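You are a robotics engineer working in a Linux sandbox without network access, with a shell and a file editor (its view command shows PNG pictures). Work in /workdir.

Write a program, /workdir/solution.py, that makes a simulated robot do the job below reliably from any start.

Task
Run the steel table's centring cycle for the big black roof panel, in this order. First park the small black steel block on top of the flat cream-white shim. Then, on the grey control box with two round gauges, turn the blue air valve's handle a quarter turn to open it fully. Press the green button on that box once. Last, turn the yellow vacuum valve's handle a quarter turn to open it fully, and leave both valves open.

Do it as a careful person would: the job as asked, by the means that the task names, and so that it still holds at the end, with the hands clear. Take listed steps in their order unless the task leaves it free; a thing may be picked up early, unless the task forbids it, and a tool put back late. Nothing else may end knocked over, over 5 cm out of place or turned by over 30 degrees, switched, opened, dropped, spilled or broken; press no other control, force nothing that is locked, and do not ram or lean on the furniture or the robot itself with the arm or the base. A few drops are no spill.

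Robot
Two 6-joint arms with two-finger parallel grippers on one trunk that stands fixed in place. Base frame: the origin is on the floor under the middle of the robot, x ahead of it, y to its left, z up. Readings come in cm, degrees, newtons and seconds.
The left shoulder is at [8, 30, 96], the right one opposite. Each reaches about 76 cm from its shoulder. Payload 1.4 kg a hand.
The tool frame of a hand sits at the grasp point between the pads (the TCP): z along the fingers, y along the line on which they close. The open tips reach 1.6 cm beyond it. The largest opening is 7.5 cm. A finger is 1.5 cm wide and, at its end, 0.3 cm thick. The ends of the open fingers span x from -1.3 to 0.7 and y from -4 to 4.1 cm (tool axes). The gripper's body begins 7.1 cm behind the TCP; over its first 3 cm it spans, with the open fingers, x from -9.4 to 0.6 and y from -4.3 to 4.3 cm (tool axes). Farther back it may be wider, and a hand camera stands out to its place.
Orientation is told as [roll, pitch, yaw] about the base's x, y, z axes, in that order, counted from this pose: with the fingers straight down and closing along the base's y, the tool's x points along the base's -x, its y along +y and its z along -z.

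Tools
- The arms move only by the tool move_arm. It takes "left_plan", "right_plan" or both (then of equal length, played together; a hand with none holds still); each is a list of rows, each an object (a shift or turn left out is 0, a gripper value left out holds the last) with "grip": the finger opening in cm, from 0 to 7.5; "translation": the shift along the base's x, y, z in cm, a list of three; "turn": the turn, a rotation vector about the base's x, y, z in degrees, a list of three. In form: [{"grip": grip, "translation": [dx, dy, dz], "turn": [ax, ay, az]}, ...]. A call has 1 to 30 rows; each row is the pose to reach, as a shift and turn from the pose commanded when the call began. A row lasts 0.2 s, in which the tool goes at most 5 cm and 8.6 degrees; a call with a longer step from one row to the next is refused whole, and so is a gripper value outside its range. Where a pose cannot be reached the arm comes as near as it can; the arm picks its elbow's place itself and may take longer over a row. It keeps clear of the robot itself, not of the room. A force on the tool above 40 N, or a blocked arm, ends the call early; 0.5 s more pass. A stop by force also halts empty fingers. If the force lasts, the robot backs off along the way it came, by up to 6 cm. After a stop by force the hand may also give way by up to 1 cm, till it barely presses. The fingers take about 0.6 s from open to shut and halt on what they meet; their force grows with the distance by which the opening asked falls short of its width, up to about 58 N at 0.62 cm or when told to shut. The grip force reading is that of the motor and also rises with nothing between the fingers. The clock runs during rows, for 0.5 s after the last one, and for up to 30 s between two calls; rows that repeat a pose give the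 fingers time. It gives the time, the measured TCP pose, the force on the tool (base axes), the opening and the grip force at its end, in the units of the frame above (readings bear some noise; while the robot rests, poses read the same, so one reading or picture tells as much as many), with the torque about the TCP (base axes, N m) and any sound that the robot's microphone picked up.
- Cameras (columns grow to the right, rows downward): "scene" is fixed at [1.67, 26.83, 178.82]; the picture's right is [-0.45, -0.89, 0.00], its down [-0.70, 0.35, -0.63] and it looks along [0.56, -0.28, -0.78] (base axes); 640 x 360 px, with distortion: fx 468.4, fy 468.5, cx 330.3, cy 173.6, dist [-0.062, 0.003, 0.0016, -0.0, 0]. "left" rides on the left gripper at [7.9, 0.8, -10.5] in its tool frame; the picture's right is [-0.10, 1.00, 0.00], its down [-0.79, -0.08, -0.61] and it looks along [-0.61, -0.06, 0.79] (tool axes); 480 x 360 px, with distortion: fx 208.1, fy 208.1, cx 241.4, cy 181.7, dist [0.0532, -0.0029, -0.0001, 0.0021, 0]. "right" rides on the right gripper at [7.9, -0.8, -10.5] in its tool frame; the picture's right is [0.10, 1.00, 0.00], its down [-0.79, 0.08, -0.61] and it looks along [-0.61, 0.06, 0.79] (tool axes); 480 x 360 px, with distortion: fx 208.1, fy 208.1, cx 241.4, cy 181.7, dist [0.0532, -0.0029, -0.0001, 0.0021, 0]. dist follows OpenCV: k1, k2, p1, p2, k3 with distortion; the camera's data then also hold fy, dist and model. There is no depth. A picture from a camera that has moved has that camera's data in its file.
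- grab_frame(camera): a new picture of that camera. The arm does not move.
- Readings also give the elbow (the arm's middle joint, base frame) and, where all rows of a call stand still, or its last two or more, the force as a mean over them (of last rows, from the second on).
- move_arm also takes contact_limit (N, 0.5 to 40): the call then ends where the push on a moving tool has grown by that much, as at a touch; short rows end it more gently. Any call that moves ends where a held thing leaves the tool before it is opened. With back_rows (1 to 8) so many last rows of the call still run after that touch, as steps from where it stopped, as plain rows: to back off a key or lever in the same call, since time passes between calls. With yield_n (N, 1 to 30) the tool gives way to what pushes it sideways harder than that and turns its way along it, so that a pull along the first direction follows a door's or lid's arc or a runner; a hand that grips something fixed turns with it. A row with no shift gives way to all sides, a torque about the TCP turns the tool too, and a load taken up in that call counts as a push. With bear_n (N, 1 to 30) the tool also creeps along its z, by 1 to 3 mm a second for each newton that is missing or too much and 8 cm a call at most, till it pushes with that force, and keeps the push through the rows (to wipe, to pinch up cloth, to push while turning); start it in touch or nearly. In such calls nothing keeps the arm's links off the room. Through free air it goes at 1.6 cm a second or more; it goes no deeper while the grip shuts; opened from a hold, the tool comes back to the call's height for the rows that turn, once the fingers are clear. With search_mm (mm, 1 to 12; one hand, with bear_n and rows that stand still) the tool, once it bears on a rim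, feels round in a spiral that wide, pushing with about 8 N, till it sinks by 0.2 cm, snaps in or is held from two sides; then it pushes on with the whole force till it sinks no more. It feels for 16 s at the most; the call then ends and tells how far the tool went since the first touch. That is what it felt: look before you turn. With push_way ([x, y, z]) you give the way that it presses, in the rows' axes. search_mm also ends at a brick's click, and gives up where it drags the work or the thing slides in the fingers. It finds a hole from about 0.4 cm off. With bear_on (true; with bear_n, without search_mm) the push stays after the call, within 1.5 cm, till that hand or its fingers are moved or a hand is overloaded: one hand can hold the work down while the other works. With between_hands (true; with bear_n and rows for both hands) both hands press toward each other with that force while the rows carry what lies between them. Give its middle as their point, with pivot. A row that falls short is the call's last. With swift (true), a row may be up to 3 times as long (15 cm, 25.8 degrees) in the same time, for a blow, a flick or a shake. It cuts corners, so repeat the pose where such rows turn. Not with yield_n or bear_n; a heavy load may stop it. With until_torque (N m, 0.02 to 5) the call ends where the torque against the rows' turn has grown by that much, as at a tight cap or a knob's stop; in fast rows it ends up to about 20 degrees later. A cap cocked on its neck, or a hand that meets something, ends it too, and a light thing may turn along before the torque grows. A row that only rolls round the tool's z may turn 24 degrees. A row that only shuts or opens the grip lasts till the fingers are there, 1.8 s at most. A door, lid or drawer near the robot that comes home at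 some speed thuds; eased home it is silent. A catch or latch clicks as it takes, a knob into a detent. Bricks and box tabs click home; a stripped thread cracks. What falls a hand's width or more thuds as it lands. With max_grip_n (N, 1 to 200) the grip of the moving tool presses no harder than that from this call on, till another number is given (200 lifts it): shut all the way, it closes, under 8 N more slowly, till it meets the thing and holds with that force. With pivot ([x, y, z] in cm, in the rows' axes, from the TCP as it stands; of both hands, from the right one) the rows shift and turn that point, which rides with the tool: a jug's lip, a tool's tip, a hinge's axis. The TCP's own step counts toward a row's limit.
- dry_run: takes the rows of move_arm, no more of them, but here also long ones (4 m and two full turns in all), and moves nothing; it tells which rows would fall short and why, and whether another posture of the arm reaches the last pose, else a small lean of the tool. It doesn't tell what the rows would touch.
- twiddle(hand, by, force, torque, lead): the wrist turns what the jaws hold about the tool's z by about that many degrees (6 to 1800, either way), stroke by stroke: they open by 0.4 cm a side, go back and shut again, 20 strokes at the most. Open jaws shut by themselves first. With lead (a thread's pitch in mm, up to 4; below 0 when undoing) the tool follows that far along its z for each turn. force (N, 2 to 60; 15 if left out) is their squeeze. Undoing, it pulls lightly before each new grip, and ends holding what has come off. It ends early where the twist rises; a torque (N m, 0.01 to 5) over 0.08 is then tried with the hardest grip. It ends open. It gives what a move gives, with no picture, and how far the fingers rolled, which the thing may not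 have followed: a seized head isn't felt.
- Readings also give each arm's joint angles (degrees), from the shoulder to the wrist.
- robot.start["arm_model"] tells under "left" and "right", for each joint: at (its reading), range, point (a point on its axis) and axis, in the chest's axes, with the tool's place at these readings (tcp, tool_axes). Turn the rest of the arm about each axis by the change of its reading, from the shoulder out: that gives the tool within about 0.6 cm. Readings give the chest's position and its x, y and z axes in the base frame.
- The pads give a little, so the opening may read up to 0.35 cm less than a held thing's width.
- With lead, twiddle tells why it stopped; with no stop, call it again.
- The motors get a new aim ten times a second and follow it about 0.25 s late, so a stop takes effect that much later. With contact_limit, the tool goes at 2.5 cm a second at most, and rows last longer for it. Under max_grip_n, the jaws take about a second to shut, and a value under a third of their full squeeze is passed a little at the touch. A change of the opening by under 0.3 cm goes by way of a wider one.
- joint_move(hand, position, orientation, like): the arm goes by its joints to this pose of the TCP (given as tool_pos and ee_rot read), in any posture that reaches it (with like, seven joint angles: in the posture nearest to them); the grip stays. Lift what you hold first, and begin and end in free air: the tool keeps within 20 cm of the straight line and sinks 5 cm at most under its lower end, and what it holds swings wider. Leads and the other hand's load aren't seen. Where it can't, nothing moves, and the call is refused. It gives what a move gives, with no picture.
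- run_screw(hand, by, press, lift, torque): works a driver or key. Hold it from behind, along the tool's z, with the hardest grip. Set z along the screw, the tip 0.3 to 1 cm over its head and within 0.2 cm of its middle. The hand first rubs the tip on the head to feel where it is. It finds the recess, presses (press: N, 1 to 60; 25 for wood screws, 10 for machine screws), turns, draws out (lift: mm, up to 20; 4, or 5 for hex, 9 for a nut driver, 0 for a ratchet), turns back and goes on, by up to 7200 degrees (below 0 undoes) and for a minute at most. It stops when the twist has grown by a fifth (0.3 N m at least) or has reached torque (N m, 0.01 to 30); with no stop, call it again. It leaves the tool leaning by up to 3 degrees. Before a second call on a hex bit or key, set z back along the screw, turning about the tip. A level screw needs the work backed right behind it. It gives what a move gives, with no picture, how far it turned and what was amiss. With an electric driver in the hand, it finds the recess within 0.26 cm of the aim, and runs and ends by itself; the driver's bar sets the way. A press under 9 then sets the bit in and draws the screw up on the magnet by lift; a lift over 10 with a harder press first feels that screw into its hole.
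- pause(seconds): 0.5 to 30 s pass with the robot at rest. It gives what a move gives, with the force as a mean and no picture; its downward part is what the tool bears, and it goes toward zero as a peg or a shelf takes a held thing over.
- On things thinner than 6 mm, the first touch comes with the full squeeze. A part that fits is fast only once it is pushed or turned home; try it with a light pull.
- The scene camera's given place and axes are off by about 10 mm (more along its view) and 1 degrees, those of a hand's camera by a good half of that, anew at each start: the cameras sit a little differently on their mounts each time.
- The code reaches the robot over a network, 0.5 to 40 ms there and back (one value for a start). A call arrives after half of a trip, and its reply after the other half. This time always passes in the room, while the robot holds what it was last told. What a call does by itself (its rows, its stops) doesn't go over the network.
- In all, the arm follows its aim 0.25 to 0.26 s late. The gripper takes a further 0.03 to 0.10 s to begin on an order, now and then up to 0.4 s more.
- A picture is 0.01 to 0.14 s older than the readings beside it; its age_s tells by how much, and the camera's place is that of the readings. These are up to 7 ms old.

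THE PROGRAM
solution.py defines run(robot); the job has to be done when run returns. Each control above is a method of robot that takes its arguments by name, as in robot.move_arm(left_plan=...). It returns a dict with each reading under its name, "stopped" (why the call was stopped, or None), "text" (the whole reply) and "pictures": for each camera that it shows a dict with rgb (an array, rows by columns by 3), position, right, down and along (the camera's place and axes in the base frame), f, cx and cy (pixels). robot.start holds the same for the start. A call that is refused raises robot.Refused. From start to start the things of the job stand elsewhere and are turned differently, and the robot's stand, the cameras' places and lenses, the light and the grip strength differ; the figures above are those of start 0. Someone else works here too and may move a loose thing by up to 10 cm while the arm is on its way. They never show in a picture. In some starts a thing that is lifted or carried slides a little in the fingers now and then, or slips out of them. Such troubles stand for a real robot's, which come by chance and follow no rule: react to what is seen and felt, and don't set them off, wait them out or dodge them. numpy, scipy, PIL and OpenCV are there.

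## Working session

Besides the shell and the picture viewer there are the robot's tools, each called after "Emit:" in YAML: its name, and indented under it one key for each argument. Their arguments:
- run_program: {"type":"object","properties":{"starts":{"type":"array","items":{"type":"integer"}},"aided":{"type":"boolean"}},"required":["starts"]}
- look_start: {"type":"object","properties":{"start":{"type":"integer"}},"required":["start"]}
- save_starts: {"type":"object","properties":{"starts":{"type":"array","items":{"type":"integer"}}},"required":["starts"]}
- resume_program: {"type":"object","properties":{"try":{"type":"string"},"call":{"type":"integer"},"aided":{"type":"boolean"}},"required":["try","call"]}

Start 0 reads:
clock: 0.0
left_tool_pos: [30.73, 29.77, 88.59]
left_ee_rot: [-0.4, -0.5, -0.6]
left_force: [0.1, -0.8, 0.4]
left_torque: [-0.02, -0.03, 0.01]
left_opening: 7.51
left_finger_force: 0.2
left_joint angles: [0.3, 7.7, 0.0, 118.2, 53.6, 89.6, -0.3]
left_elbow: [11.52, 30.08, 122.5]
right_tool_pos: [39.86, -30.25, 88.47]
right_ee_rot: [-0.3, -0.4, 0.0]
right_force: [-0.1, 0.7, 0.3]
right_torque: [-0.02, -0.03, -0.01]
right_opening: 7.5
right_finger_force: 0.0
right_joint angles: [-0.2, 26.8, 0.0, 93.2, 59.7, 90.3, -0.3]
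right_elbow: [20.08, -30.07, 119.51]
chest position: [0.01, -0.01, 96.0]
chest axes: [[1.0, 0.0, 0.0], [0.0, 1.0, 0.0], [0.0, 0.0, 1.0]]
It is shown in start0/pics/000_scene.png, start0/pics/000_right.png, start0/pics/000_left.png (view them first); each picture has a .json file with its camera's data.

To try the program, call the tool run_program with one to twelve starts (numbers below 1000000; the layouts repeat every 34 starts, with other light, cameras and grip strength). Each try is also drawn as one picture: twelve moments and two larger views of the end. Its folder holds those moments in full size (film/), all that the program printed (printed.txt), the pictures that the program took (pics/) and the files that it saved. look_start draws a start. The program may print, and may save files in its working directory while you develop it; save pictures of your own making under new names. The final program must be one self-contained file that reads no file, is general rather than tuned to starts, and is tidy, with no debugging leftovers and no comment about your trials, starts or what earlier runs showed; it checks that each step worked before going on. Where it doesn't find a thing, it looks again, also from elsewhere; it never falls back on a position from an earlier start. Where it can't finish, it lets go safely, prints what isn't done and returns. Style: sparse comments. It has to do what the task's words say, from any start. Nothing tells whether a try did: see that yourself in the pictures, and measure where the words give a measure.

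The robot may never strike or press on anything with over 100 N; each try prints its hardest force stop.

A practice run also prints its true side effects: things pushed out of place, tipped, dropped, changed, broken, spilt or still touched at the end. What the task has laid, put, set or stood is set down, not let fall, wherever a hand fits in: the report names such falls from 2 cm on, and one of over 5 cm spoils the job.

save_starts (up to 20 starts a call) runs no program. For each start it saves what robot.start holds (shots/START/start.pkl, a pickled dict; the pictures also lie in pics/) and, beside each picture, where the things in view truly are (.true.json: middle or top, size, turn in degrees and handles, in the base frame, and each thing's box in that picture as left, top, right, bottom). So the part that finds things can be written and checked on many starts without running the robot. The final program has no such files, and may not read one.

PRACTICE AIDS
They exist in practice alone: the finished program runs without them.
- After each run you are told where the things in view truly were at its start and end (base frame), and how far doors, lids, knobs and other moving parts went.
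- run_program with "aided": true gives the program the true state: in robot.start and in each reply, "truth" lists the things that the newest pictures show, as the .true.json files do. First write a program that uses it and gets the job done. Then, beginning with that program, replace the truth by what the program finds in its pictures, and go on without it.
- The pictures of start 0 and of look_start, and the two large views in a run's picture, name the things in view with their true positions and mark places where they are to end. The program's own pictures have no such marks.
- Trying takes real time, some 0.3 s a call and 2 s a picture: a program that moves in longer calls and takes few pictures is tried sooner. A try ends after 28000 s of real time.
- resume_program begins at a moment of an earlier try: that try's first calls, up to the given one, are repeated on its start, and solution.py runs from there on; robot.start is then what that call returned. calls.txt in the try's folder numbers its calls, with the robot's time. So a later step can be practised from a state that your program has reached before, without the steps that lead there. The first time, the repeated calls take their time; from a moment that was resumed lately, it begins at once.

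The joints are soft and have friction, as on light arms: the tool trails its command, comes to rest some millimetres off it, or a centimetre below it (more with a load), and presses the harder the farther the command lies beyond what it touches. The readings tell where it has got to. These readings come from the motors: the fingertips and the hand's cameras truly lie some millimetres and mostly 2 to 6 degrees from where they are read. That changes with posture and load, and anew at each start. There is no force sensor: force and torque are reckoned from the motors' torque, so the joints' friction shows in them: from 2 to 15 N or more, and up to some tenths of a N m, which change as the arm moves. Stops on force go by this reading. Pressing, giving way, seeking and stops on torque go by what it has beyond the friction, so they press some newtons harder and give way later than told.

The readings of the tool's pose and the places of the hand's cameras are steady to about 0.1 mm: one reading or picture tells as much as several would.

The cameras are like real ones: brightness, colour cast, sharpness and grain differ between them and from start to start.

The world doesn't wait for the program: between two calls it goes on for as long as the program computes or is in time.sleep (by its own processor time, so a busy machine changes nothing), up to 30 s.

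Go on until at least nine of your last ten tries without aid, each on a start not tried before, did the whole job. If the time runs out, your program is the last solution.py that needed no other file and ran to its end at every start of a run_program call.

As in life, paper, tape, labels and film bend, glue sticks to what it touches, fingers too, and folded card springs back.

```bash
cd /workdir; ls -laR . | head -50; cat start0/pics/*.json; nproc; python3 -V; python3 -c "import cv2, scipy, numpy; print(cv2.__version__, scipy.__version__, numpy.__version__)"
```

```text
.:
total 16
drwxr-xr-x  4 agent agent 4096 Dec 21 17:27 .
drwxr-xr-x 22 root  root  4096 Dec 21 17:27 ..
drwxr-xr-x  2 agent agent 4096 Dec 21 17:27 pics
drwxr-xr-x  3 agent agent 4096 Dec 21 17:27 start0

./pics:
total 8
drwxr-xr-x 2 agent agent 4096 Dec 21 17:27 .
drwxr-xr-x 4 agent agent 4096 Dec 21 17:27 ..

./start0:
total 12
drwxr-xr-x 3 agent agent 4096 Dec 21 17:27 .
drwxr-xr-x 4 agent agent 4096 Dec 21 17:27 ..
drwxr-xr-x 2 agent agent 4096 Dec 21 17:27 pics

./start0/pics:
total 700
drwxr-xr-x 2 agent agent   4096 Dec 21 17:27 .
drwxr-xr-x 3 agent agent   4096 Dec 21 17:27 ..
-rw-r--r-- 1 agent agent    275 Jan  1  1970 000_left.json
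-rw-r--r-- 1 agent agent 187064 Jan  1  1970 000_left.png
-rw-r--r-- 1 agent agent    275 Jan  1  1970 000_right.json
-rw-r--r-- 1 agent agent 179127 Jan  1  1970 000_right.png
-rw-r--r-- 1 agent agent    268 Jan  1  1970 000_scene.json
-rw-r--r-- 1 agent agent 325331 Jan  1  1970 000_scene.png
{"position": [22.76, 30.68, 99.05], "right": [0.1071, 0.9942, -0.0048], "down": [0.7802, -0.081, 0.6202], "along": [0.6163, -0.0701, -0.7843], "f": 208.1, "cx": 241.4, "cy": 181.7, "fy": 208.1, "dist": [0.0532, -0.0029, -0.0001, 0.0021, 0], "model": "radial", "age_s": 0.026}{"position": [31.89, -30.94, 98.91], "right": [-0.0984, 0.9952, -0.006], "down": [0.7825, 0.0812, 0.6174], "along": [0.6148, 0.0561, -0.7867], "f": 208.1, "cx": 241.4, "cy": 181.7, "fy": 208.1, "dist": [0.0532, -0.0029, -0.0001, 0.0021, 0], "model": "radial", "age_s": 0.047}{"position": [1.67, 26.83, 178.82], "right": [-0.4472, -0.8944, 0.0], "down": [-0.696, 0.348, -0.6281], "along": [0.5618, -0.2809, -0.7781], "f": 468.4, "cx": 330.3, "cy": 173.6, "fy": 468.5, "dist": [-0.062, 0.003, 0.0016, -0.0, 0], "model": "radial", "age_s": 0.078}2
Python 3.13.15
4.12.0 1.16.1 2.3.5
```

View /workdir/start0/pics/000_scene.png

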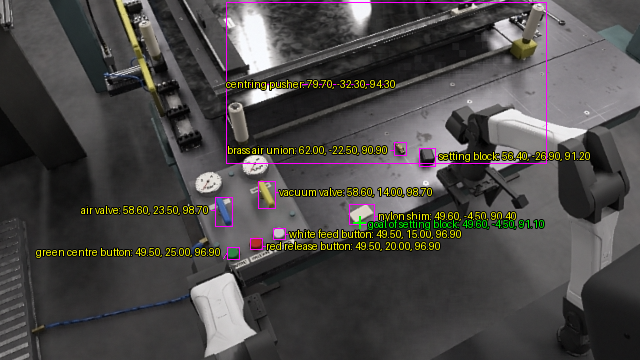

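View /workdir/start0/pics/000_right.png

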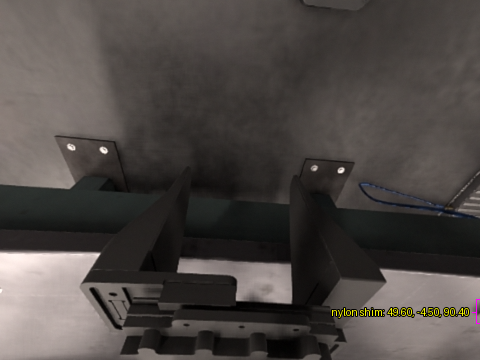

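View /workdir/start0/pics/000_left.png

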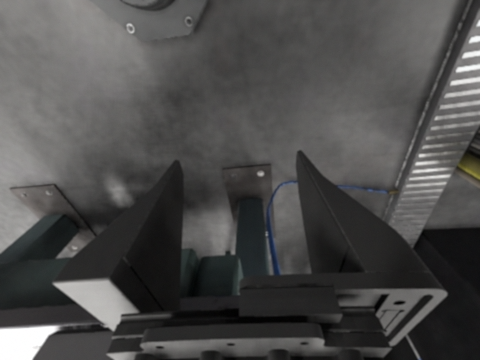

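Emit:
save_starts:
  starts: [0,1,2,3,4,5,6,7,8,9,10,11,12,13,14,15,16,17,18,19]

```text
shots/0: start.pkl, pics/000_scene.true.json, pics/000_right.true.json, pics/000_left.true.json
shots/1: start.pkl, pics/000_scene.true.json, pics/000_right.true.json, pics/000_left.true.json
shots/2: start.pkl, pics/000_scene.true.json, pics/000_right.true.json, pics/000_left.true.json
shots/3: start.pkl, pics/000_scene.true.json, pics/000_right.true.json, pics/000_left.true.json
shots/4: start.pkl, pics/000_scene.true.json, pics/000_right.true.json, pics/000_left.true.json
shots/5: start.pkl, pics/000_scene.true.json, pics/000_right.true.json, pics/000_left.true.json
shots/6: start.pkl, pics/000_scene.true.json, pics/000_right.true.json, pics/000_left.true.json
shots/7: start.pkl, pics/000_scene.true.json, pics/000_right.true.json, pics/000_left.true.json
shots/8: start.pkl, pics/000_scene.true.json, pics/000_right.true.json, pics/000_left.true.json
shots/9: start.pkl, pics/000_scene.true.json, pics/000_right.true.json, pics/000_left.true.json
shots/10: start.pkl, pics/000_scene.true.json, pics/000_right.true.json, pics/000_left.true.json
shots/11: start.pkl, pics/000_scene.true.json, pics/000_right.true.json, pics/000_left.true.json
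shots/12: start.pkl, pics/000_scene.true.json, pics/000_right.true.json, pics/000_left.true.json
shots/13: start.pkl, pics/000_scene.true.json, pics/000_right.true.json, pics/000_left.true.json
shots/14: start.pkl, pics/000_scene.true.json, pics/000_right.true.json, pics/000_left.true.json
shots/15: start.pkl, pics/000_scene.true.json, pics/000_right.true.json, pics/000_left.true.json
shots/16: start.pkl, pics/000_scene.true.json, pics/000_right.true.json, pics/000_left.true.json
shots/17: start.pkl, pics/000_scene.true.json, pics/000_right.true.json, pics/000_left.true.json
shots/18: start.pkl, pics/000_scene.true.json, pics/000_right.true.json, pics/000_left.true.json
shots/19: start.pkl, pics/000_scene.true.json, pics/000_right.true.json, pics/000_left.true.json
```

Emit:
look_start:
  start: 1

```text
clock: 0.0
left_tool_pos: [30.82, 29.95, 88.5]
left_ee_rot: [-0.5, -0.7, -0.1]
left_force: [-0.5, -0.6, -0.2]
left_torque: [0.02, -0.01, 0.0]
left_opening: 7.51
left_finger_force: 0.2
left_joint angles: [-0.2, 7.8, 0.0, 118.2, 53.3, 89.5, -0.3]
left_elbow: [11.65, 30.05, 122.14]
right_tool_pos: [39.38, -30.09, 88.44]
right_ee_rot: [0.4, 0.8, 0.1]
right_force: [0.5, 0.4, -0.4]
right_torque: [0.02, 0.0, 0.01]
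right_opening: 7.5
right_finger_force: 0.1
right_joint angles: [-0.3, 26.9, 0.0, 93.4, 60.6, 89.6, -0.4]
right_elbow: [19.74, -30.01, 119.91]
chest position: [0.02, -0.0, 96.0]
chest axes: [[1.0, 0.0, 0.0], [0.0, 1.0, 0.0], [0.0, 0.0, 1.0]]
pictures: runs/002_start1/pics/000_scene.png, runs/002_start1/pics/000_right.png, runs/002_start1/pics/000_left.png
```

Emit:
save_starts:
  starts: [20,21,22,23,24,25,26,27,28,29,30,31,32,33]

```text
shots/20: start.pkl, pics/000_scene.true.json, pics/000_right.true.json, pics/000_left.true.json
shots/21: start.pkl, pics/000_scene.true.json, pics/000_right.true.json, pics/000_left.true.json
shots/22: start.pkl, pics/000_scene.true.json, pics/000_right.true.json, pics/000_left.true.json
shots/23: start.pkl, pics/000_scene.true.json, pics/000_right.true.json, pics/000_left.true.json
shots/24: start.pkl, pics/000_scene.true.json, pics/000_right.true.json, pics/000_left.true.json
shots/25: start.pkl, pics/000_scene.true.json, pics/000_right.true.json, pics/000_left.true.json
shots/26: start.pkl, pics/000_scene.true.json, pics/000_right.true.json, pics/000_left.true.json
shots/27: start.pkl, pics/000_scene.true.json, pics/000_right.true.json, pics/000_left.true.json
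shots/28: start.pkl, pics/000_scene.true.json, pics/000_right.true.json, pics/000_left.true.json
shots/29: start.pkl, pics/000_scene.true.json, pics/000_right.true.json, pics/000_left.true.json
shots/30: start.pkl, pics/000_scene.true.json, pics/000_right.true.json, pics/000_left.true.json
shots/31: start.pkl, pics/000_scene.true.json, pics/000_right.true.json, pics/000_left.true.json
shots/32: start.pkl, pics/000_scene.true.json, pics/000_right.true.json, pics/000_left.true.json
shots/33: start.pkl, pics/000_scene.true.json, pics/000_right.true.json, pics/000_left.true.json
```

```bash
cd /workdir; ls shots/0 shots/0/pics; cat shots/0/pics/000_scene.true.json; python3 -c "
import pickle
s=pickle.load(open('shots/0/start.pkl','rb'))
for k,v in s.items():
    if k=='pictures':
        for c,p in v.items(): print(c,{a:(b if a!='rgb' else b.shape) for a,b in p.items()})
    else: print(k,repr(v))
"
```

```text
shots/0:
pics
start.pkl

shots/0/pics:
000_left.json
000_left.png
000_left.true.json
000_right.json
000_right.png
000_right.true.json
000_scene.json
000_scene.png
000_scene.true.json
{"time_s": 0.0, "things": [{"name": "setting block", "centre": [56.4, -26.9, 91.2], "size": [4.0, 3.0, 2.5], "yaw": 161.0, "tilt": 0, "foot_top_z": [90.0, 92.5], "box": [419, 148, 435, 166]}, {"name": "nylon shim", "centre": [49.6, -4.5, 90.4], "size": [5.0, 3.0, 0.8], "yaw": 96.0, "tilt": 0, "foot_top_z": [90.0, 90.8], "box": [349, 204, 374, 224]}, {"name": "air valve", "centre": [58.6, 23.5, 98.7], "handles": [[57.0, 23.5, 98.9]], "moves": "turns", "axis": [0.0, 0.0, 1.0], "pivot": [60.5, 23.5, 96.3], "now": 0.0, "shut_open": [0.0, 90.0], "box": [215, 197, 232, 226]}, {"name": "green centre button", "centre": [49.5, 25.0, 96.9], "handles": [[49.5, 25.0, 97.3]], "moves": "slides", "axis":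 [0.0, 0.0, -1.0], "now": -0.0, "shut_open": [0.0, 0.4], "box": [227, 247, 239, 259]}, {"name": "vacuum valve", "centre": [58.6, 14.0, 98.7], "handles": [[57.0, 14.0, 98.9]], "moves": "turns", "axis": [0.0, 0.0, 1.0], "pivot": [60.5, 14.0, 96.3], "now": 0.0, "shut_open": [0.0, 90.0], "box": [258, 181, 275, 208]}, {"name": "red release button", "centre": [49.5, 20.0, 96.9], "handles": [[49.5, 20.0, 97.3]], "moves": "slides", "axis": [0.0, 0.0, -1.0], "now": -0.0, "shut_open": [0.0, 0.4], "box": [250, 238, 262, 249]}, {"name": "brass air union", "centre": [62.0, -22.5, 90.9], "size": [3.6, 2.0, 1.7], "yaw": 0.0, "tilt": 0, "foot_top_z": [90.0, 91.7], "box": [394, 142, 406, 155]}, {"name": "white feed button", "centre": [49.5, 15.0, 96.9], "handles": [[49.5, 15.0, 97.3]], "moves": "slides", "axis": [0.0, 0.0, -1.0], "now": -0.0, "shut_open": [0.0, 0.4], "box": [273, 228, 285, 239]}, {"name": "centring pusher", "centre": [79.7, -32.3, 94.3], "moves": "slides", "axis": [1.0, 0.0, 0.0], "now": 0.0, "shut_open": [0.0, 4.5], "box": [226, 2, 546, 163]}]}stopped None
text 'clock: 0.0\nleft_tool_pos: [30.73, 29.77, 88.59]\nleft_ee_rot: [-0.4, -0.5, -0.6]\nleft_force: [0.1, -0.8, 0.4]\nleft_torque: [-0.02, -0.03, 0.01]\nleft_opening: 7.51\nleft_finger_force: 0.2\nleft_joint angles: [0.3, 7.7, 0.0, 118.2, 53.6, 89.6, -0.3]\nleft_elbow: [11.52, 30.08, 122.5]\nright_tool_pos: [39.86, -30.25, 88.47]\nright_ee_rot: [-0.3, -0.4, 0.0]\nright_force: [-0.1, 0.7, 0.3]\nright_torque: [-0.02, -0.03, -0.01]\nright_opening: 7.5\nright_finger_force: 0.0\nright_joint angles: [-0.2, 26.8, 0.0, 93.2, 59.7, 90.3, -0.3]\nright_elbow: [20.08, -30.07, 119.51]\nchest position: [0.01, -0.01, 96.0]\nchest axes: [[1.0, 0.0, 0.0], [0.0, 1.0, 0.0], [0.0, 0.0, 1.0]]'
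clock 0.0
left_tool_pos [30.73, 29.77, 88.59]
left_ee_rot [-0.4, -0.5, -0.6]
left_force [0.1, -0.8, 0.4]
left_torque [-0.02, -0.03, 0.01]
left_opening 7.51
left_finger_force 0.2
left_joint angles [0.3, 7.7, 0.0, 118.2, 53.6, 89.6, -0.3]
left_elbow [11.52, 30.08, 122.5]
right_tool_pos [39.86, -30.25, 88.47]
right_ee_rot [-0.3, -0.4, 0.0]
right_force [-0.1, 0.7, 0.3]
right_torque [-0.02, -0.03, -0.01]
right_opening 7.5
right_finger_force 0.0
right_joint angles [-0.2, 26.8, 0.0, 93.2, 59.7, 90.3, -0.3]
right_elbow [20.08, -30.07, 119.51]
chest position [0.01, -0.01, 96.0]
chest axes [[1.0, 0.0, 0.0], [0.0, 1.0, 0.0], [0.0, 0.0, 1.0]]
scene {'position': array([  1.67,  26.83, 178.82]), 'right': array([-0.4472, -0.8944,  0.    ]), 'down': array([-0.696 ,  0.348 , -0.6281]), 'along': array([ 0.5618, -0.2809, -0.7781]), 'f': 468.4, 'cx': 330.3, 'cy': 173.6, 'fy': 468.5, 'dist': array([-0.062 ,  0.003 ,  0.0016, -0.    ,  0.    ]), 'model': 'radial', 'age_s': 0.078, 'rgb': (360, 640, 3)}
right {'position': array([ 31.89, -30.94,  98.91]), 'right': array([-0.0984,  0.9952, -0.006 ]), 'down': array([0.7825, 0.0812, 0.6174]), 'along': array([ 0.6148,  0.0561, -0.7867]), 'f': 208.1, 'cx': 241.4, 'cy': 181.7, 'fy': 208.1, 'dist': array([ 0.0532, -0.0029, -0.0001,  0.0021,  0.    ]), 'model': 'radial', 'age_s': 0.047, 'rgb': (360, 480, 3)}
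left {'position': array([22.76, 30.68, 99.05]), 'right': array([ 0.1071,  0.9942, -0.0048]), 'down': array([ 0.7802, -0.081 ,  0.6202]), 'along': array([ 0.6163, -0.0701, -0.7843]), 'f': 208.1, 'cx': 241.4, 'cy': 181.7, 'fy': 208.1, 'dist': array([ 0.0532, -0.0029, -0.0001,  0.0021,  0.    ]), 'model': 'radial', 'age_s': 0.026, 'rgb': (360, 480, 3)}
arm_model {'left': {'at': [0.29, 7.71, 0.0, 118.16, 53.59, 89.64, -0.28], 'range': [[-148.0, 173.0], [-88.0, 118.0], [0.0, 0.0], [2.0, 175.0], [-88.0, 88.0], [2.0, 178.0], [-118.0, 118.0]], 'point': [[6.0, 30.0, -4.09], [8.0, 29.99, 0.0], [8.0, 29.99, 0.0], [11.54, 29.97, 26.16], [34.91, 29.85, 16.67], [38.93, 29.84, 9.3], [35.01, 29.83, 5.74]], 'axis': [[0.0, 0.0, -1.0], [0.005, 1.0, 0.0], [0.0, 0.0, 0.0], [0.005, 1.0, 0.0], [0.005, 1.0, 0.0], [0.9999, -0.005, 0.0093], [-0.0093, 0.0063, 0.9999]], 'slides': [False, False, False, False, False, False, False], 'tcp': [30.73, 29.79, -7.4], 'tool_axes': [[-0.9999, 0.0099, -0.0094], [0.0099, 0.9999, -0.0062], [0.0093, -0.0063, -0.9999]]}, 'right': {'at': [-0.22, 26.75, 0.0, 93.22, 59.65, 90.34, -0.26], 'range': [[-148.0, 173.0], [-88.0, 118.0], [0.0, 0.0], [2.0, 175.0], [-88.0, 88.0], [2.0, 178.0], [-118.0, 118.0]], 'point': [[6.0, -30.0, -4.09], [8.0, -30.01, 0.0], [8.0, -30.01, 0.0], [19.88, -30.05, 23.57], [44.1, -30.14, 16.53], [48.1, -30.16, 9.16], [44.18, -30.16, 5.6]], 'axis': [[0.0, 0.0, 1.0], [0.0038, 1.0, 0.0], [0.0, 0.0, 0.0], [0.0038, 1.0, 0.0], [0.0038, 1.0, 0.0], [-1.0, 0.0038, -0.0066], [0.0065, -0.0059, -1.0]], 'slides': [False, False, False, False, False, False, False], 'tcp': [39.86, -30.25, -7.53], 'tool_axes': [[-1.0, -0.0007, -0.0065], [-0.0007, 1.0, -0.006], [0.0065, -0.0059, -1.0]]}}
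```

```bash
cd /workdir; python3 -c "
import json,pickle
for i in range(34):
    t=json.load(open(f'shots/{i}/pics/000_scene.true.json'))['things']
    s=pickle.load(open(f'shots/{i}/start.pkl','rb'))
    d={x['name']:x for x in t}
    print(i,'L',s['left_tool_pos'],'R',s['right_tool_pos'],'cam',s['pictures']['scene']['position'],s['pictures']['scene']['along'],s['pictures']['scene']['f'])
    for n,x in d.items():
        print('    ',n,{k:v for k,v in x.items() if k not in ('name','moves','box','tilt')})
" > all.txt; head -60 all.txt; grep -h '^[0-9]' all.txt
```

```text
0 L [30.73, 29.77, 88.59] R [39.86, -30.25, 88.47] cam [  1.67  26.83 178.82] [ 0.5618 -0.2809 -0.7781] 468.4
     setting block {'centre': [56.4, -26.9, 91.2], 'size': [4.0, 3.0, 2.5], 'yaw': 161.0, 'foot_top_z': [90.0, 92.5]}
     nylon shim {'centre': [49.6, -4.5, 90.4], 'size': [5.0, 3.0, 0.8], 'yaw': 96.0, 'foot_top_z': [90.0, 90.8]}
     air valve {'centre': [58.6, 23.5, 98.7], 'handles': [[57.0, 23.5, 98.9]], 'axis': [0.0, 0.0, 1.0], 'pivot': [60.5, 23.5, 96.3], 'now': 0.0, 'shut_open': [0.0, 90.0]}
     green centre button {'centre': [49.5, 25.0, 96.9], 'handles': [[49.5, 25.0, 97.3]], 'axis': [0.0, 0.0, -1.0], 'now': -0.0, 'shut_open': [0.0, 0.4]}
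     vacuum valve {'centre': [58.6, 14.0, 98.7], 'handles': [[57.0, 14.0, 98.9]], 'axis': [0.0, 0.0, 1.0], 'pivot': [60.5, 14.0, 96.3], 'now': 0.0, 'shut_open': [0.0, 90.0]}
     red release button {'centre': [49.5, 20.0, 96.9], 'handles': [[49.5, 20.0, 97.3]], 'axis': [0.0, 0.0, -1.0], 'now': -0.0, 'shut_open': [0.0, 0.4]}
     brass air union {'centre': [62.0, -22.5, 90.9], 'size': [3.6, 2.0, 1.7], 'yaw': 0.0, 'foot_top_z': [90.0, 91.7]}
     white feed button {'centre': [49.5, 15.0, 96.9], 'handles': [[49.5, 15.0, 97.3]], 'axis': [0.0, 0.0, -1.0], 'now': -0.0, 'shut_open': [0.0, 0.4]}
     centring pusher {'centre': [79.7, -32.3, 94.3], 'axis': [1.0, 0.0, 0.0], 'now': 0.0, 'shut_open': [0.0, 4.5]}
1 L [30.82, 29.95, 88.5] R [39.38, -30.09, 88.44] cam [ 81.5  -58.31 155.57] [-0.4603  0.6946 -0.5528] 392.5
     setting block {'centre': [57.3, -17.5, 91.2], 'size': [4.0, 3.0, 2.5], 'yaw': 36.0, 'foot_top_z': [90.0, 92.5]}
     nylon shim {'centre': [56.3, -4.3, 90.4], 'size': [5.0, 3.0, 0.8], 'yaw': 40.0, 'foot_top_z': [90.0, 90.8]}
     air valve {'centre': [58.6, 23.5, 98.7], 'handles': [[57.0, 23.5, 98.9]], 'axis': [0.0, 0.0, 1.0], 'pivot': [60.5, 23.5, 96.3], 'now': 0.0, 'shut_open': [0.0, 90.0]}
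     green centre button {'centre': [49.5, 25.0, 96.9], 'handles': [[49.5, 25.0, 97.3]], 'axis': [0.0, 0.0, -1.0], 'now': -0.0, 'shut_open': [0.0, 0.4]}
     vacuum valve {'centre': [58.6, 14.0, 98.7], 'handles': [[57.0, 14.0, 98.9]], 'axis': [0.0, 0.0, 1.0], 'pivot': [60.5, 14.0, 96.3], 'now': 0.0, 'shut_open': [0.0, 90.0]}
     red release button {'centre': [49.5, 20.0, 96.9], 'handles': [[49.5, 20.0, 97.3]], 'axis': [0.0, 0.0, -1.0], 'now': -0.0, 'shut_open': [0.0, 0.4]}
     white feed button {'centre': [49.5, 15.0, 96.9], 'handles': [[49.5, 15.0, 97.3]], 'axis': [0.0, 0.0, -1.0], 'now': -0.0, 'shut_open': [0.0, 0.4]}
     centring pusher {'centre': [79.7, -32.3, 94.3], 'axis': [1.0, 0.0, 0.0], 'now': 0.0, 'shut_open': [0.0, 4.5]}
     brass air union {'centre': [74.7, -8.0, 90.9], 'size': [3.6, 2.0, 1.7], 'yaw': 0.0, 'foot_top_z': [90.0, 91.7]}
2 L [30.55, 30.03, 88.47] R [39.85, -29.99, 88.44] cam [ 91.52 -55.98 152.04] [-0.5143  0.7127 -0.477 ] 447.9
     setting block {'centre': [61.3, -3.9, 91.2], 'size': [4.0, 3.0, 2.5], 'yaw': -164.0, 'foot_top_z': [90.0, 92.5]}
     nylon shim {'centre': [54.0, -8.8, 90.4], 'size': [5.0, 3.0, 0.8], 'yaw': 124.0, 'foot_top_z': [90.0, 90.8]}
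     air valve {'centre': [58.6, 23.5, 98.7], 'handles': [[57.0, 23.5, 98.9]], 'axis': [0.0, 0.0, 1.0], 'pivot': [60.5, 23.5, 96.3], 'now': 0.0, 'shut_open': [0.0, 90.0]}
     green centre button {'centre': [49.5, 25.0, 96.9], 'handles': [[49.5, 25.0, 97.3]], 'axis': [0.0, 0.0, -1.0], 'now': -0.0, 'shut_open': [0.0, 0.4]}
     vacuum valve {'centre': [58.6, 14.0, 98.7], 'handles': [[57.0, 14.0, 98.9]], 'axis': [0.0, 0.0, 1.0], 'pivot': [60.5, 14.0, 96.3], 'now': 0.0, 'shut_open': [0.0, 90.0]}
     red release button {'centre': [49.5, 20.0, 96.9], 'handles': [[49.5, 20.0, 97.3]], 'axis': [0.0, 0.0, -1.0], 'now': -0.0, 'shut_open': [0.0, 0.4]}
     white feed button {'centre': [49.5, 15.0, 96.9], 'handles': [[49.5, 15.0, 97.3]], 'axis': [0.0, 0.0, -1.0], 'now': -0.0, 'shut_open': [0.0, 0.4]}
     brass air union {'centre': [71.7, -8.0, 90.9], 'size': [3.6, 2.0, 1.7], 'yaw': 0.0, 'foot_top_z': [90.0, 91.7]}
     centring pusher {'centre': [79.7, -32.3, 94.3], 'axis': [1.0, 0.0, 0.0], 'now': 0.0, 'shut_open': [0.0, 4.5]}
3 L [30.67, 30.01, 88.51] R [39.8, -29.96, 88.44] cam [ 98.06  38.85 160.54] [-0.6284 -0.4359 -0.6443] 468.4
     setting block {'centre': [59.6, -20.0, 91.2], 'size': [4.0, 3.0, 2.5], 'yaw': 79.0, 'foot_top_z': [90.0, 92.5]}
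     nylon shim {'centre': [47.8, -5.8, 90.4], 'size': [5.0, 3.0, 0.8], 'yaw': 27.0, 'foot_top_z': [90.0, 90.8]}
     air valve {'centre': [58.6, 23.5, 98.7], 'handles': [[57.0, 23.5, 98.9]], 'axis': [0.0, 0.0, 1.0], 'pivot': [60.5, 23.5, 96.3], 'now': 0.0, 'shut_open': [0.0, 90.0]}
     green centre button {'centre': [49.5, 25.0, 96.9], 'handles': [[49.5, 25.0, 97.3]], 'axis': [0.0, 0.0, -1.0], 'now': -0.0, 'shut_open': [0.0, 0.4]}
     vacuum valve {'centre': [58.6, 14.0, 98.7], 'handles': [[57.0, 14.0, 98.9]], 'axis': [0.0, 0.0, 1.0], 'pivot': [60.5, 14.0, 96.3], 'now': 0.0, 'shut_open': [0.0, 90.0]}
     red release button {'centre': [49.5, 20.0, 96.9], 'handles': [[49.5, 20.0, 97.3]], 'axis': [0.0, 0.0, -1.0], 'now': -0.0, 'shut_open': [0.0, 0.4]}
     white feed button {'centre': [49.5, 15.0, 96.9], 'handles': [[49.5, 15.0, 97.3]], 'axis': [0.0, 0.0, -1.0], 'now': -0.0, 'shut_open': [0.0, 0.4]}
     brass air union {'centre': [62.0, -14.8, 90.9], 'size': [3.6, 2.0, 1.7], 'yaw': 0.0, 'foot_top_z': [90.0, 91.7]}
     gauge needle {'centre': [67.4, 13.6, 98.0], 'axis': [0.0, 0.0, -1.0], 'pivot': [68.0, 13.0, 96.0], 'now': 0.0, 'shut_open': [0.0, 270.0]}
     centring pusher {'centre': [79.7, -32.3, 94.3], 'axis': [1.0, 0.0, 0.0], 'now': 0.0, 'shut_open': [0.0, 4.5]}
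4 L [30.63, 29.76, 88.43] R [39.42, -29.82, 88.41] cam [ 91.93  13.64 176.81] [-0.5863 -0.1412 -0.7977] 468.4
     setting block {'centre': [53.1, -22.6, 91.2], 'size': [4.0, 3.0, 2.5], 'yaw': -53.0, 'foot_top_z': [90.0, 92.5]}
     nylon shim {'centre': [58.5, -3.1, 90.4], 'size': [5.0, 3.0, 0.8], 'yaw': -114.0, 'foot_top_z': [90.0, 90.8]}
     air valve {'centre': [58.6, 23.5, 98.7], 'handles': [[57.0, 23.5, 98.9]], 'axis': [0.0, 0.0, 1.0], 'pivot': [60.5, 23.5, 96.3], 'now': 0.0, 'shut_open': [0.0, 90.0]}
     green centre button {'centre': [49.5, 25.0, 96.9], 'handles': [[49.5, 25.0, 97.3]], 'axis': [0.0, 0.0, -1.0], 'now': -0.0, 'shut_open': [0.0, 0.4]}
     vacuum valve {'centre': [58.6, 14.0, 98.7], 'handles': [[57.0, 14.0, 98.9]], 'axis': [0.0, 0.0, 1.0], 'pivot': [60.5, 14.0, 96.3], 'now': 0.0, 'shut_open': [0.0, 90.0]}
     red release button {'centre': [49.5, 20.0, 96.9], 'handles': [[49.5, 20.0, 97.3]], 'axis': [0.0, 0.0, -1.0], 'now': -0.0, 'shut_open': [0.0, 0.4]}
     white feed button {'centre': [49.5, 15.0, 96.9], 'handles': [[49.5, 15.0, 97.3]], 'axis': [0.0, 0.0, -1.0], 'now': -0.0, 'shut_open': [0.0, 0.4]}
     brass air union {'centre': [62.0, -12.8, 90.9], 'size': [3.6, 2.0, 1.7], 'yaw': 0.0, 'foot_top_z': [90.0, 91.7]}
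     centring pusher {'centre': [79.7, -32.3, 94.3], 'axis': [1.0, 0.0, 0.0], 'now': 0.0, 'shut_open': [0.0, 4.5]}
     gauge needle {'centre': [67.4, 13.6, 98.0], 'axis': [0.0, 0.0, -1.0], 'pivot': [68.0, 13.0, 96.0], 'now': 0.0, 'shut_open': [0.0, 270.0]}
5 L [30.59, 30.23, 88.49] R [39.71, -29.74, 88.44] cam [ 53.86  59.12 171.31] [-0.1669 -0.6408 -0.7494] 463.3
     setting block {'centre': [54.4, -20.5, 91.2], 'size': [4.0, 3.0, 2.5], 'yaw': 124.0, 'foot_top_z': [90.0, 92.5]}
     nylon shim {'centre': [64.8, -6.7, 90.4], 'size': [5.0, 3.0, 0.8], 'yaw': -175.0, 'foot_top_z': [90.0, 90.8]}
     air valve {'centre': [58.6, 23.5, 98.7], 'handles': [[57.0, 23.5, 98.9]], 'axis': [0.0, 0.0, 1.0], 'pivot': [60.5, 23.5, 96.3], 'now': 0.0, 'shut_open': [0.0, 90.0]}
     green centre button {'centre': [49.5, 25.0, 96.9], 'handles': [[49.5, 25.0, 97.3]], 'axis': [0.0, 0.0, -1.0], 'now': -0.0, 'shut_open': [0.0, 0.4]}
     vacuum valve {'centre': [58.6, 14.0, 98.7], 'handles': [[57.0, 14.0, 98.9]], 'axis': [0.0, 0.0, 1.0], 'pivot': [60.5, 14.0, 96.3], 'now': 0.0, 'shut_open': [0.0, 90.0]}
     red release button {'centre': [49.5, 20.0, 96.9], 'handles': [[49.5, 20.0, 97.3]], 'axis': [0.0, 0.0, -1.0], 'now': -0.0, 'shut_open': [0.0, 0.4]}
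     brass air union {'centre': [62.0, -23.6, 90.9], 'size': [3.6, 2.0, 1.7], 'yaw': 0.0, 'foot_top_z': [90.0, 91.7]}
0 L [30.73, 29.77, 88.59] R [39.86, -30.25, 88.47] cam [  1.67  26.83 178.82] [ 0.5618 -0.2809 -0.7781] 468.4
1 L [30.82, 29.95, 88.5] R [39.38, -30.09, 88.44] cam [ 81.5  -58.31 155.57] [-0.4603  0.6946 -0.5528] 392.5
2 L [30.55, 30.03, 88.47] R [39.85, -29.99, 88.44] cam [ 91.52 -55.98 152.04] [-0.5143  0.7127 -0.477 ] 447.9
3 L [30.67, 30.01, 88.51] R [39.8, -29.96, 88.44] cam [ 98.06  38.85 160.54] [-0.6284 -0.4359 -0.6443] 468.4
4 L [30.63, 29.76, 88.43] R [39.42, -29.82, 88.41] cam [ 91.93  13.64 176.81] [-0.5863 -0.1412 -0.7977] 468.4
5 L [30.59, 30.23, 88.49] R [39.71, -29.74, 88.44] cam [ 53.86  59.12 171.31] [-0.1669 -0.6408 -0.7494] 463.3
6 L [30.58, 30.12, 88.49] R [39.7, -29.86, 88.43] cam [104.51 -16.45 162.95] [-0.7397  0.2247 -0.6344] 423.7
7 L [30.54, 29.82, 88.65] R [39.62, -30.28, 88.46] cam [ 99.54 -18.36 172.45] [-0.623   0.306  -0.7199] 419.3
8 L [39.6, 30.15, 88.55] R [39.82, -30.31, 88.46] cam [ 38.79 -54.89 172.04] [ 0.0888  0.7708 -0.6308] 468.4
9 L [30.61, 29.86, 88.53] R [39.78, -30.04, 88.47] cam [ 83.52 -44.45 167.7 ] [-0.4864  0.5478 -0.6807] 408.4
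10 L [39.84, 29.75, 88.58] R [39.83, -30.21, 88.45] cam [ 46.25 -70.77 153.25] [ 0.0324  0.8682 -0.4952] 409.0
11 L [30.74, 30.24, 88.53] R [39.83, -30.23, 88.48] cam [ 31.08  51.38 176.19] [ 0.1705 -0.5465 -0.8199] 468.4
12 L [30.8, 30.24, 88.53] R [39.73, -29.75, 88.43] cam [ 86.13 -21.7  177.9 ] [-0.546   0.3063 -0.7798] 438.2
13 L [39.76, 29.72, 88.55] R [39.74, -29.72, 88.44] cam [ 82.73  57.87 161.3 ] [-0.417  -0.5924 -0.6893] 454.0
14 L [30.34, 29.98, 89.04] R [39.81, -29.94, 88.45] cam [ 94.19  11.33 176.61] [-0.6157 -0.08   -0.7839] 466.7
15 L [30.6, 29.97, 88.47] R [39.74, -30.09, 88.44] cam [ 10.45  37.31 178.39] [ 0.4371 -0.4189 -0.7959] 468.4
16 L [30.65, 30.19, 88.52] R [39.95, -29.73, 88.43] cam [ 15.46  92.09 180.44] [ 0.2238 -0.7154 -0.6619] 468.4
17 L [39.6, 30.12, 88.6] R [39.79, -30.31, 88.46] cam [ 72.01  54.01 168.12] [-0.348  -0.5324 -0.7717] 412.0
18 L [30.56, 29.78, 88.54] R [39.76, -30.25, 88.48] cam [ 90.87  25.22 173.28] [-0.55   -0.2749 -0.7887] 468.4
19 L [30.58, 30.21, 88.51] R [30.82, -30.2, 88.5] cam [ 95.81  -6.74 177.4 ] [-0.6555  0.0554 -0.7531] 468.4
20 L [30.65, 29.87, 88.46] R [39.83, -30.02, 88.43] cam [103.79   2.46 166.66] [-0.7406  0.01   -0.6718] 459.5
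21 L [30.26, 30.19, 88.87] R [39.77, -30.27, 88.46] cam [117.29   8.26 151.3 ] [-0.8626  0.0011 -0.506 ] 458.2
22 L [30.52, 30.26, 88.65] R [39.78, -30.33, 88.46] cam [ 86.66  62.28 154.12] [-0.5384 -0.588  -0.6036] 461.0
23 L [39.96, 29.83, 88.5] R [39.71, -29.97, 88.4] cam [ 54.53  67.4  157.45] [-0.1207 -0.7523 -0.6476] 426.3
24 L [30.61, 29.89, 88.52] R [39.76, -30.1, 88.41] cam [ 91.21 -38.61 167.75] [-0.5887  0.4635 -0.6623] 434.4
25 L [39.67, 29.9, 88.58] R [39.85, -29.82, 88.45] cam [ 63.63  51.3  173.12] [-0.2607 -0.5296 -0.8072] 377.2
26 L [30.85, 29.76, 88.49] R [30.73, -30.05, 88.45] cam [ 71.63  52.11 164.5 ] [-0.4074 -0.5308 -0.7431] 439.9
27 L [30.68, 30.23, 88.54] R [39.82, -29.77, 88.44] cam [109.81 -18.03 162.54] [-0.7385  0.2337 -0.6324] 401.3
28 L [39.81, 29.84, 88.59] R [18.26, -52.39, 98.01] cam [ 93.79 -49.07 180.32] [-0.5759  0.2623 -0.7743] 468.4
29 L [30.24, 30.11, 89.01] R [39.8, -29.79, 88.42] cam [ 49.62 -58.69 169.95] [-0.1062  0.732  -0.6729] 410.8
30 L [39.78, 29.93, 88.45] R [39.74, -30.03, 88.34] cam [116.24  36.99 200.03] [-0.5699 -0.2684 -0.7767] 468.4
31 L [39.9, 29.85, 88.56] R [18.51, -52.29, 98.07] cam [102.54  27.5  165.19] [-0.6176 -0.486  -0.6184] 468.4
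32 L [30.56, 29.78, 88.45] R [39.74, -30.02, 88.41] cam [ 97.2   17.05 171.54] [-0.6433 -0.158  -0.7491] 459.2
33 L [30.64, 29.95, 88.59] R [30.75, -29.99, 88.49] cam [ 71.02  61.55 157.83] [-0.4024 -0.6641 -0.6301] 444.3
```

```bash
cd /workdir; mkdir -p v; python3 -c "
import cv2,numpy as np
for k in range(0,34,9):
    ims=[]
    for i in range(k,k+9):
        im=cv2.imread(f'shots/{i}/pics/000_scene.png') if i<34 else np.zeros((360,640,3),np.uint8)
        cv2.putText(im,str(i),(5,25),0,0.8,(0,255,255),2)
        ims.append(im)
    cv2.imwrite(f'v/m{k}.png',np.vstack([np.hstack(ims[j:j+3]) for j in (0,3,6)]))
"
```

```text
(no output)
```

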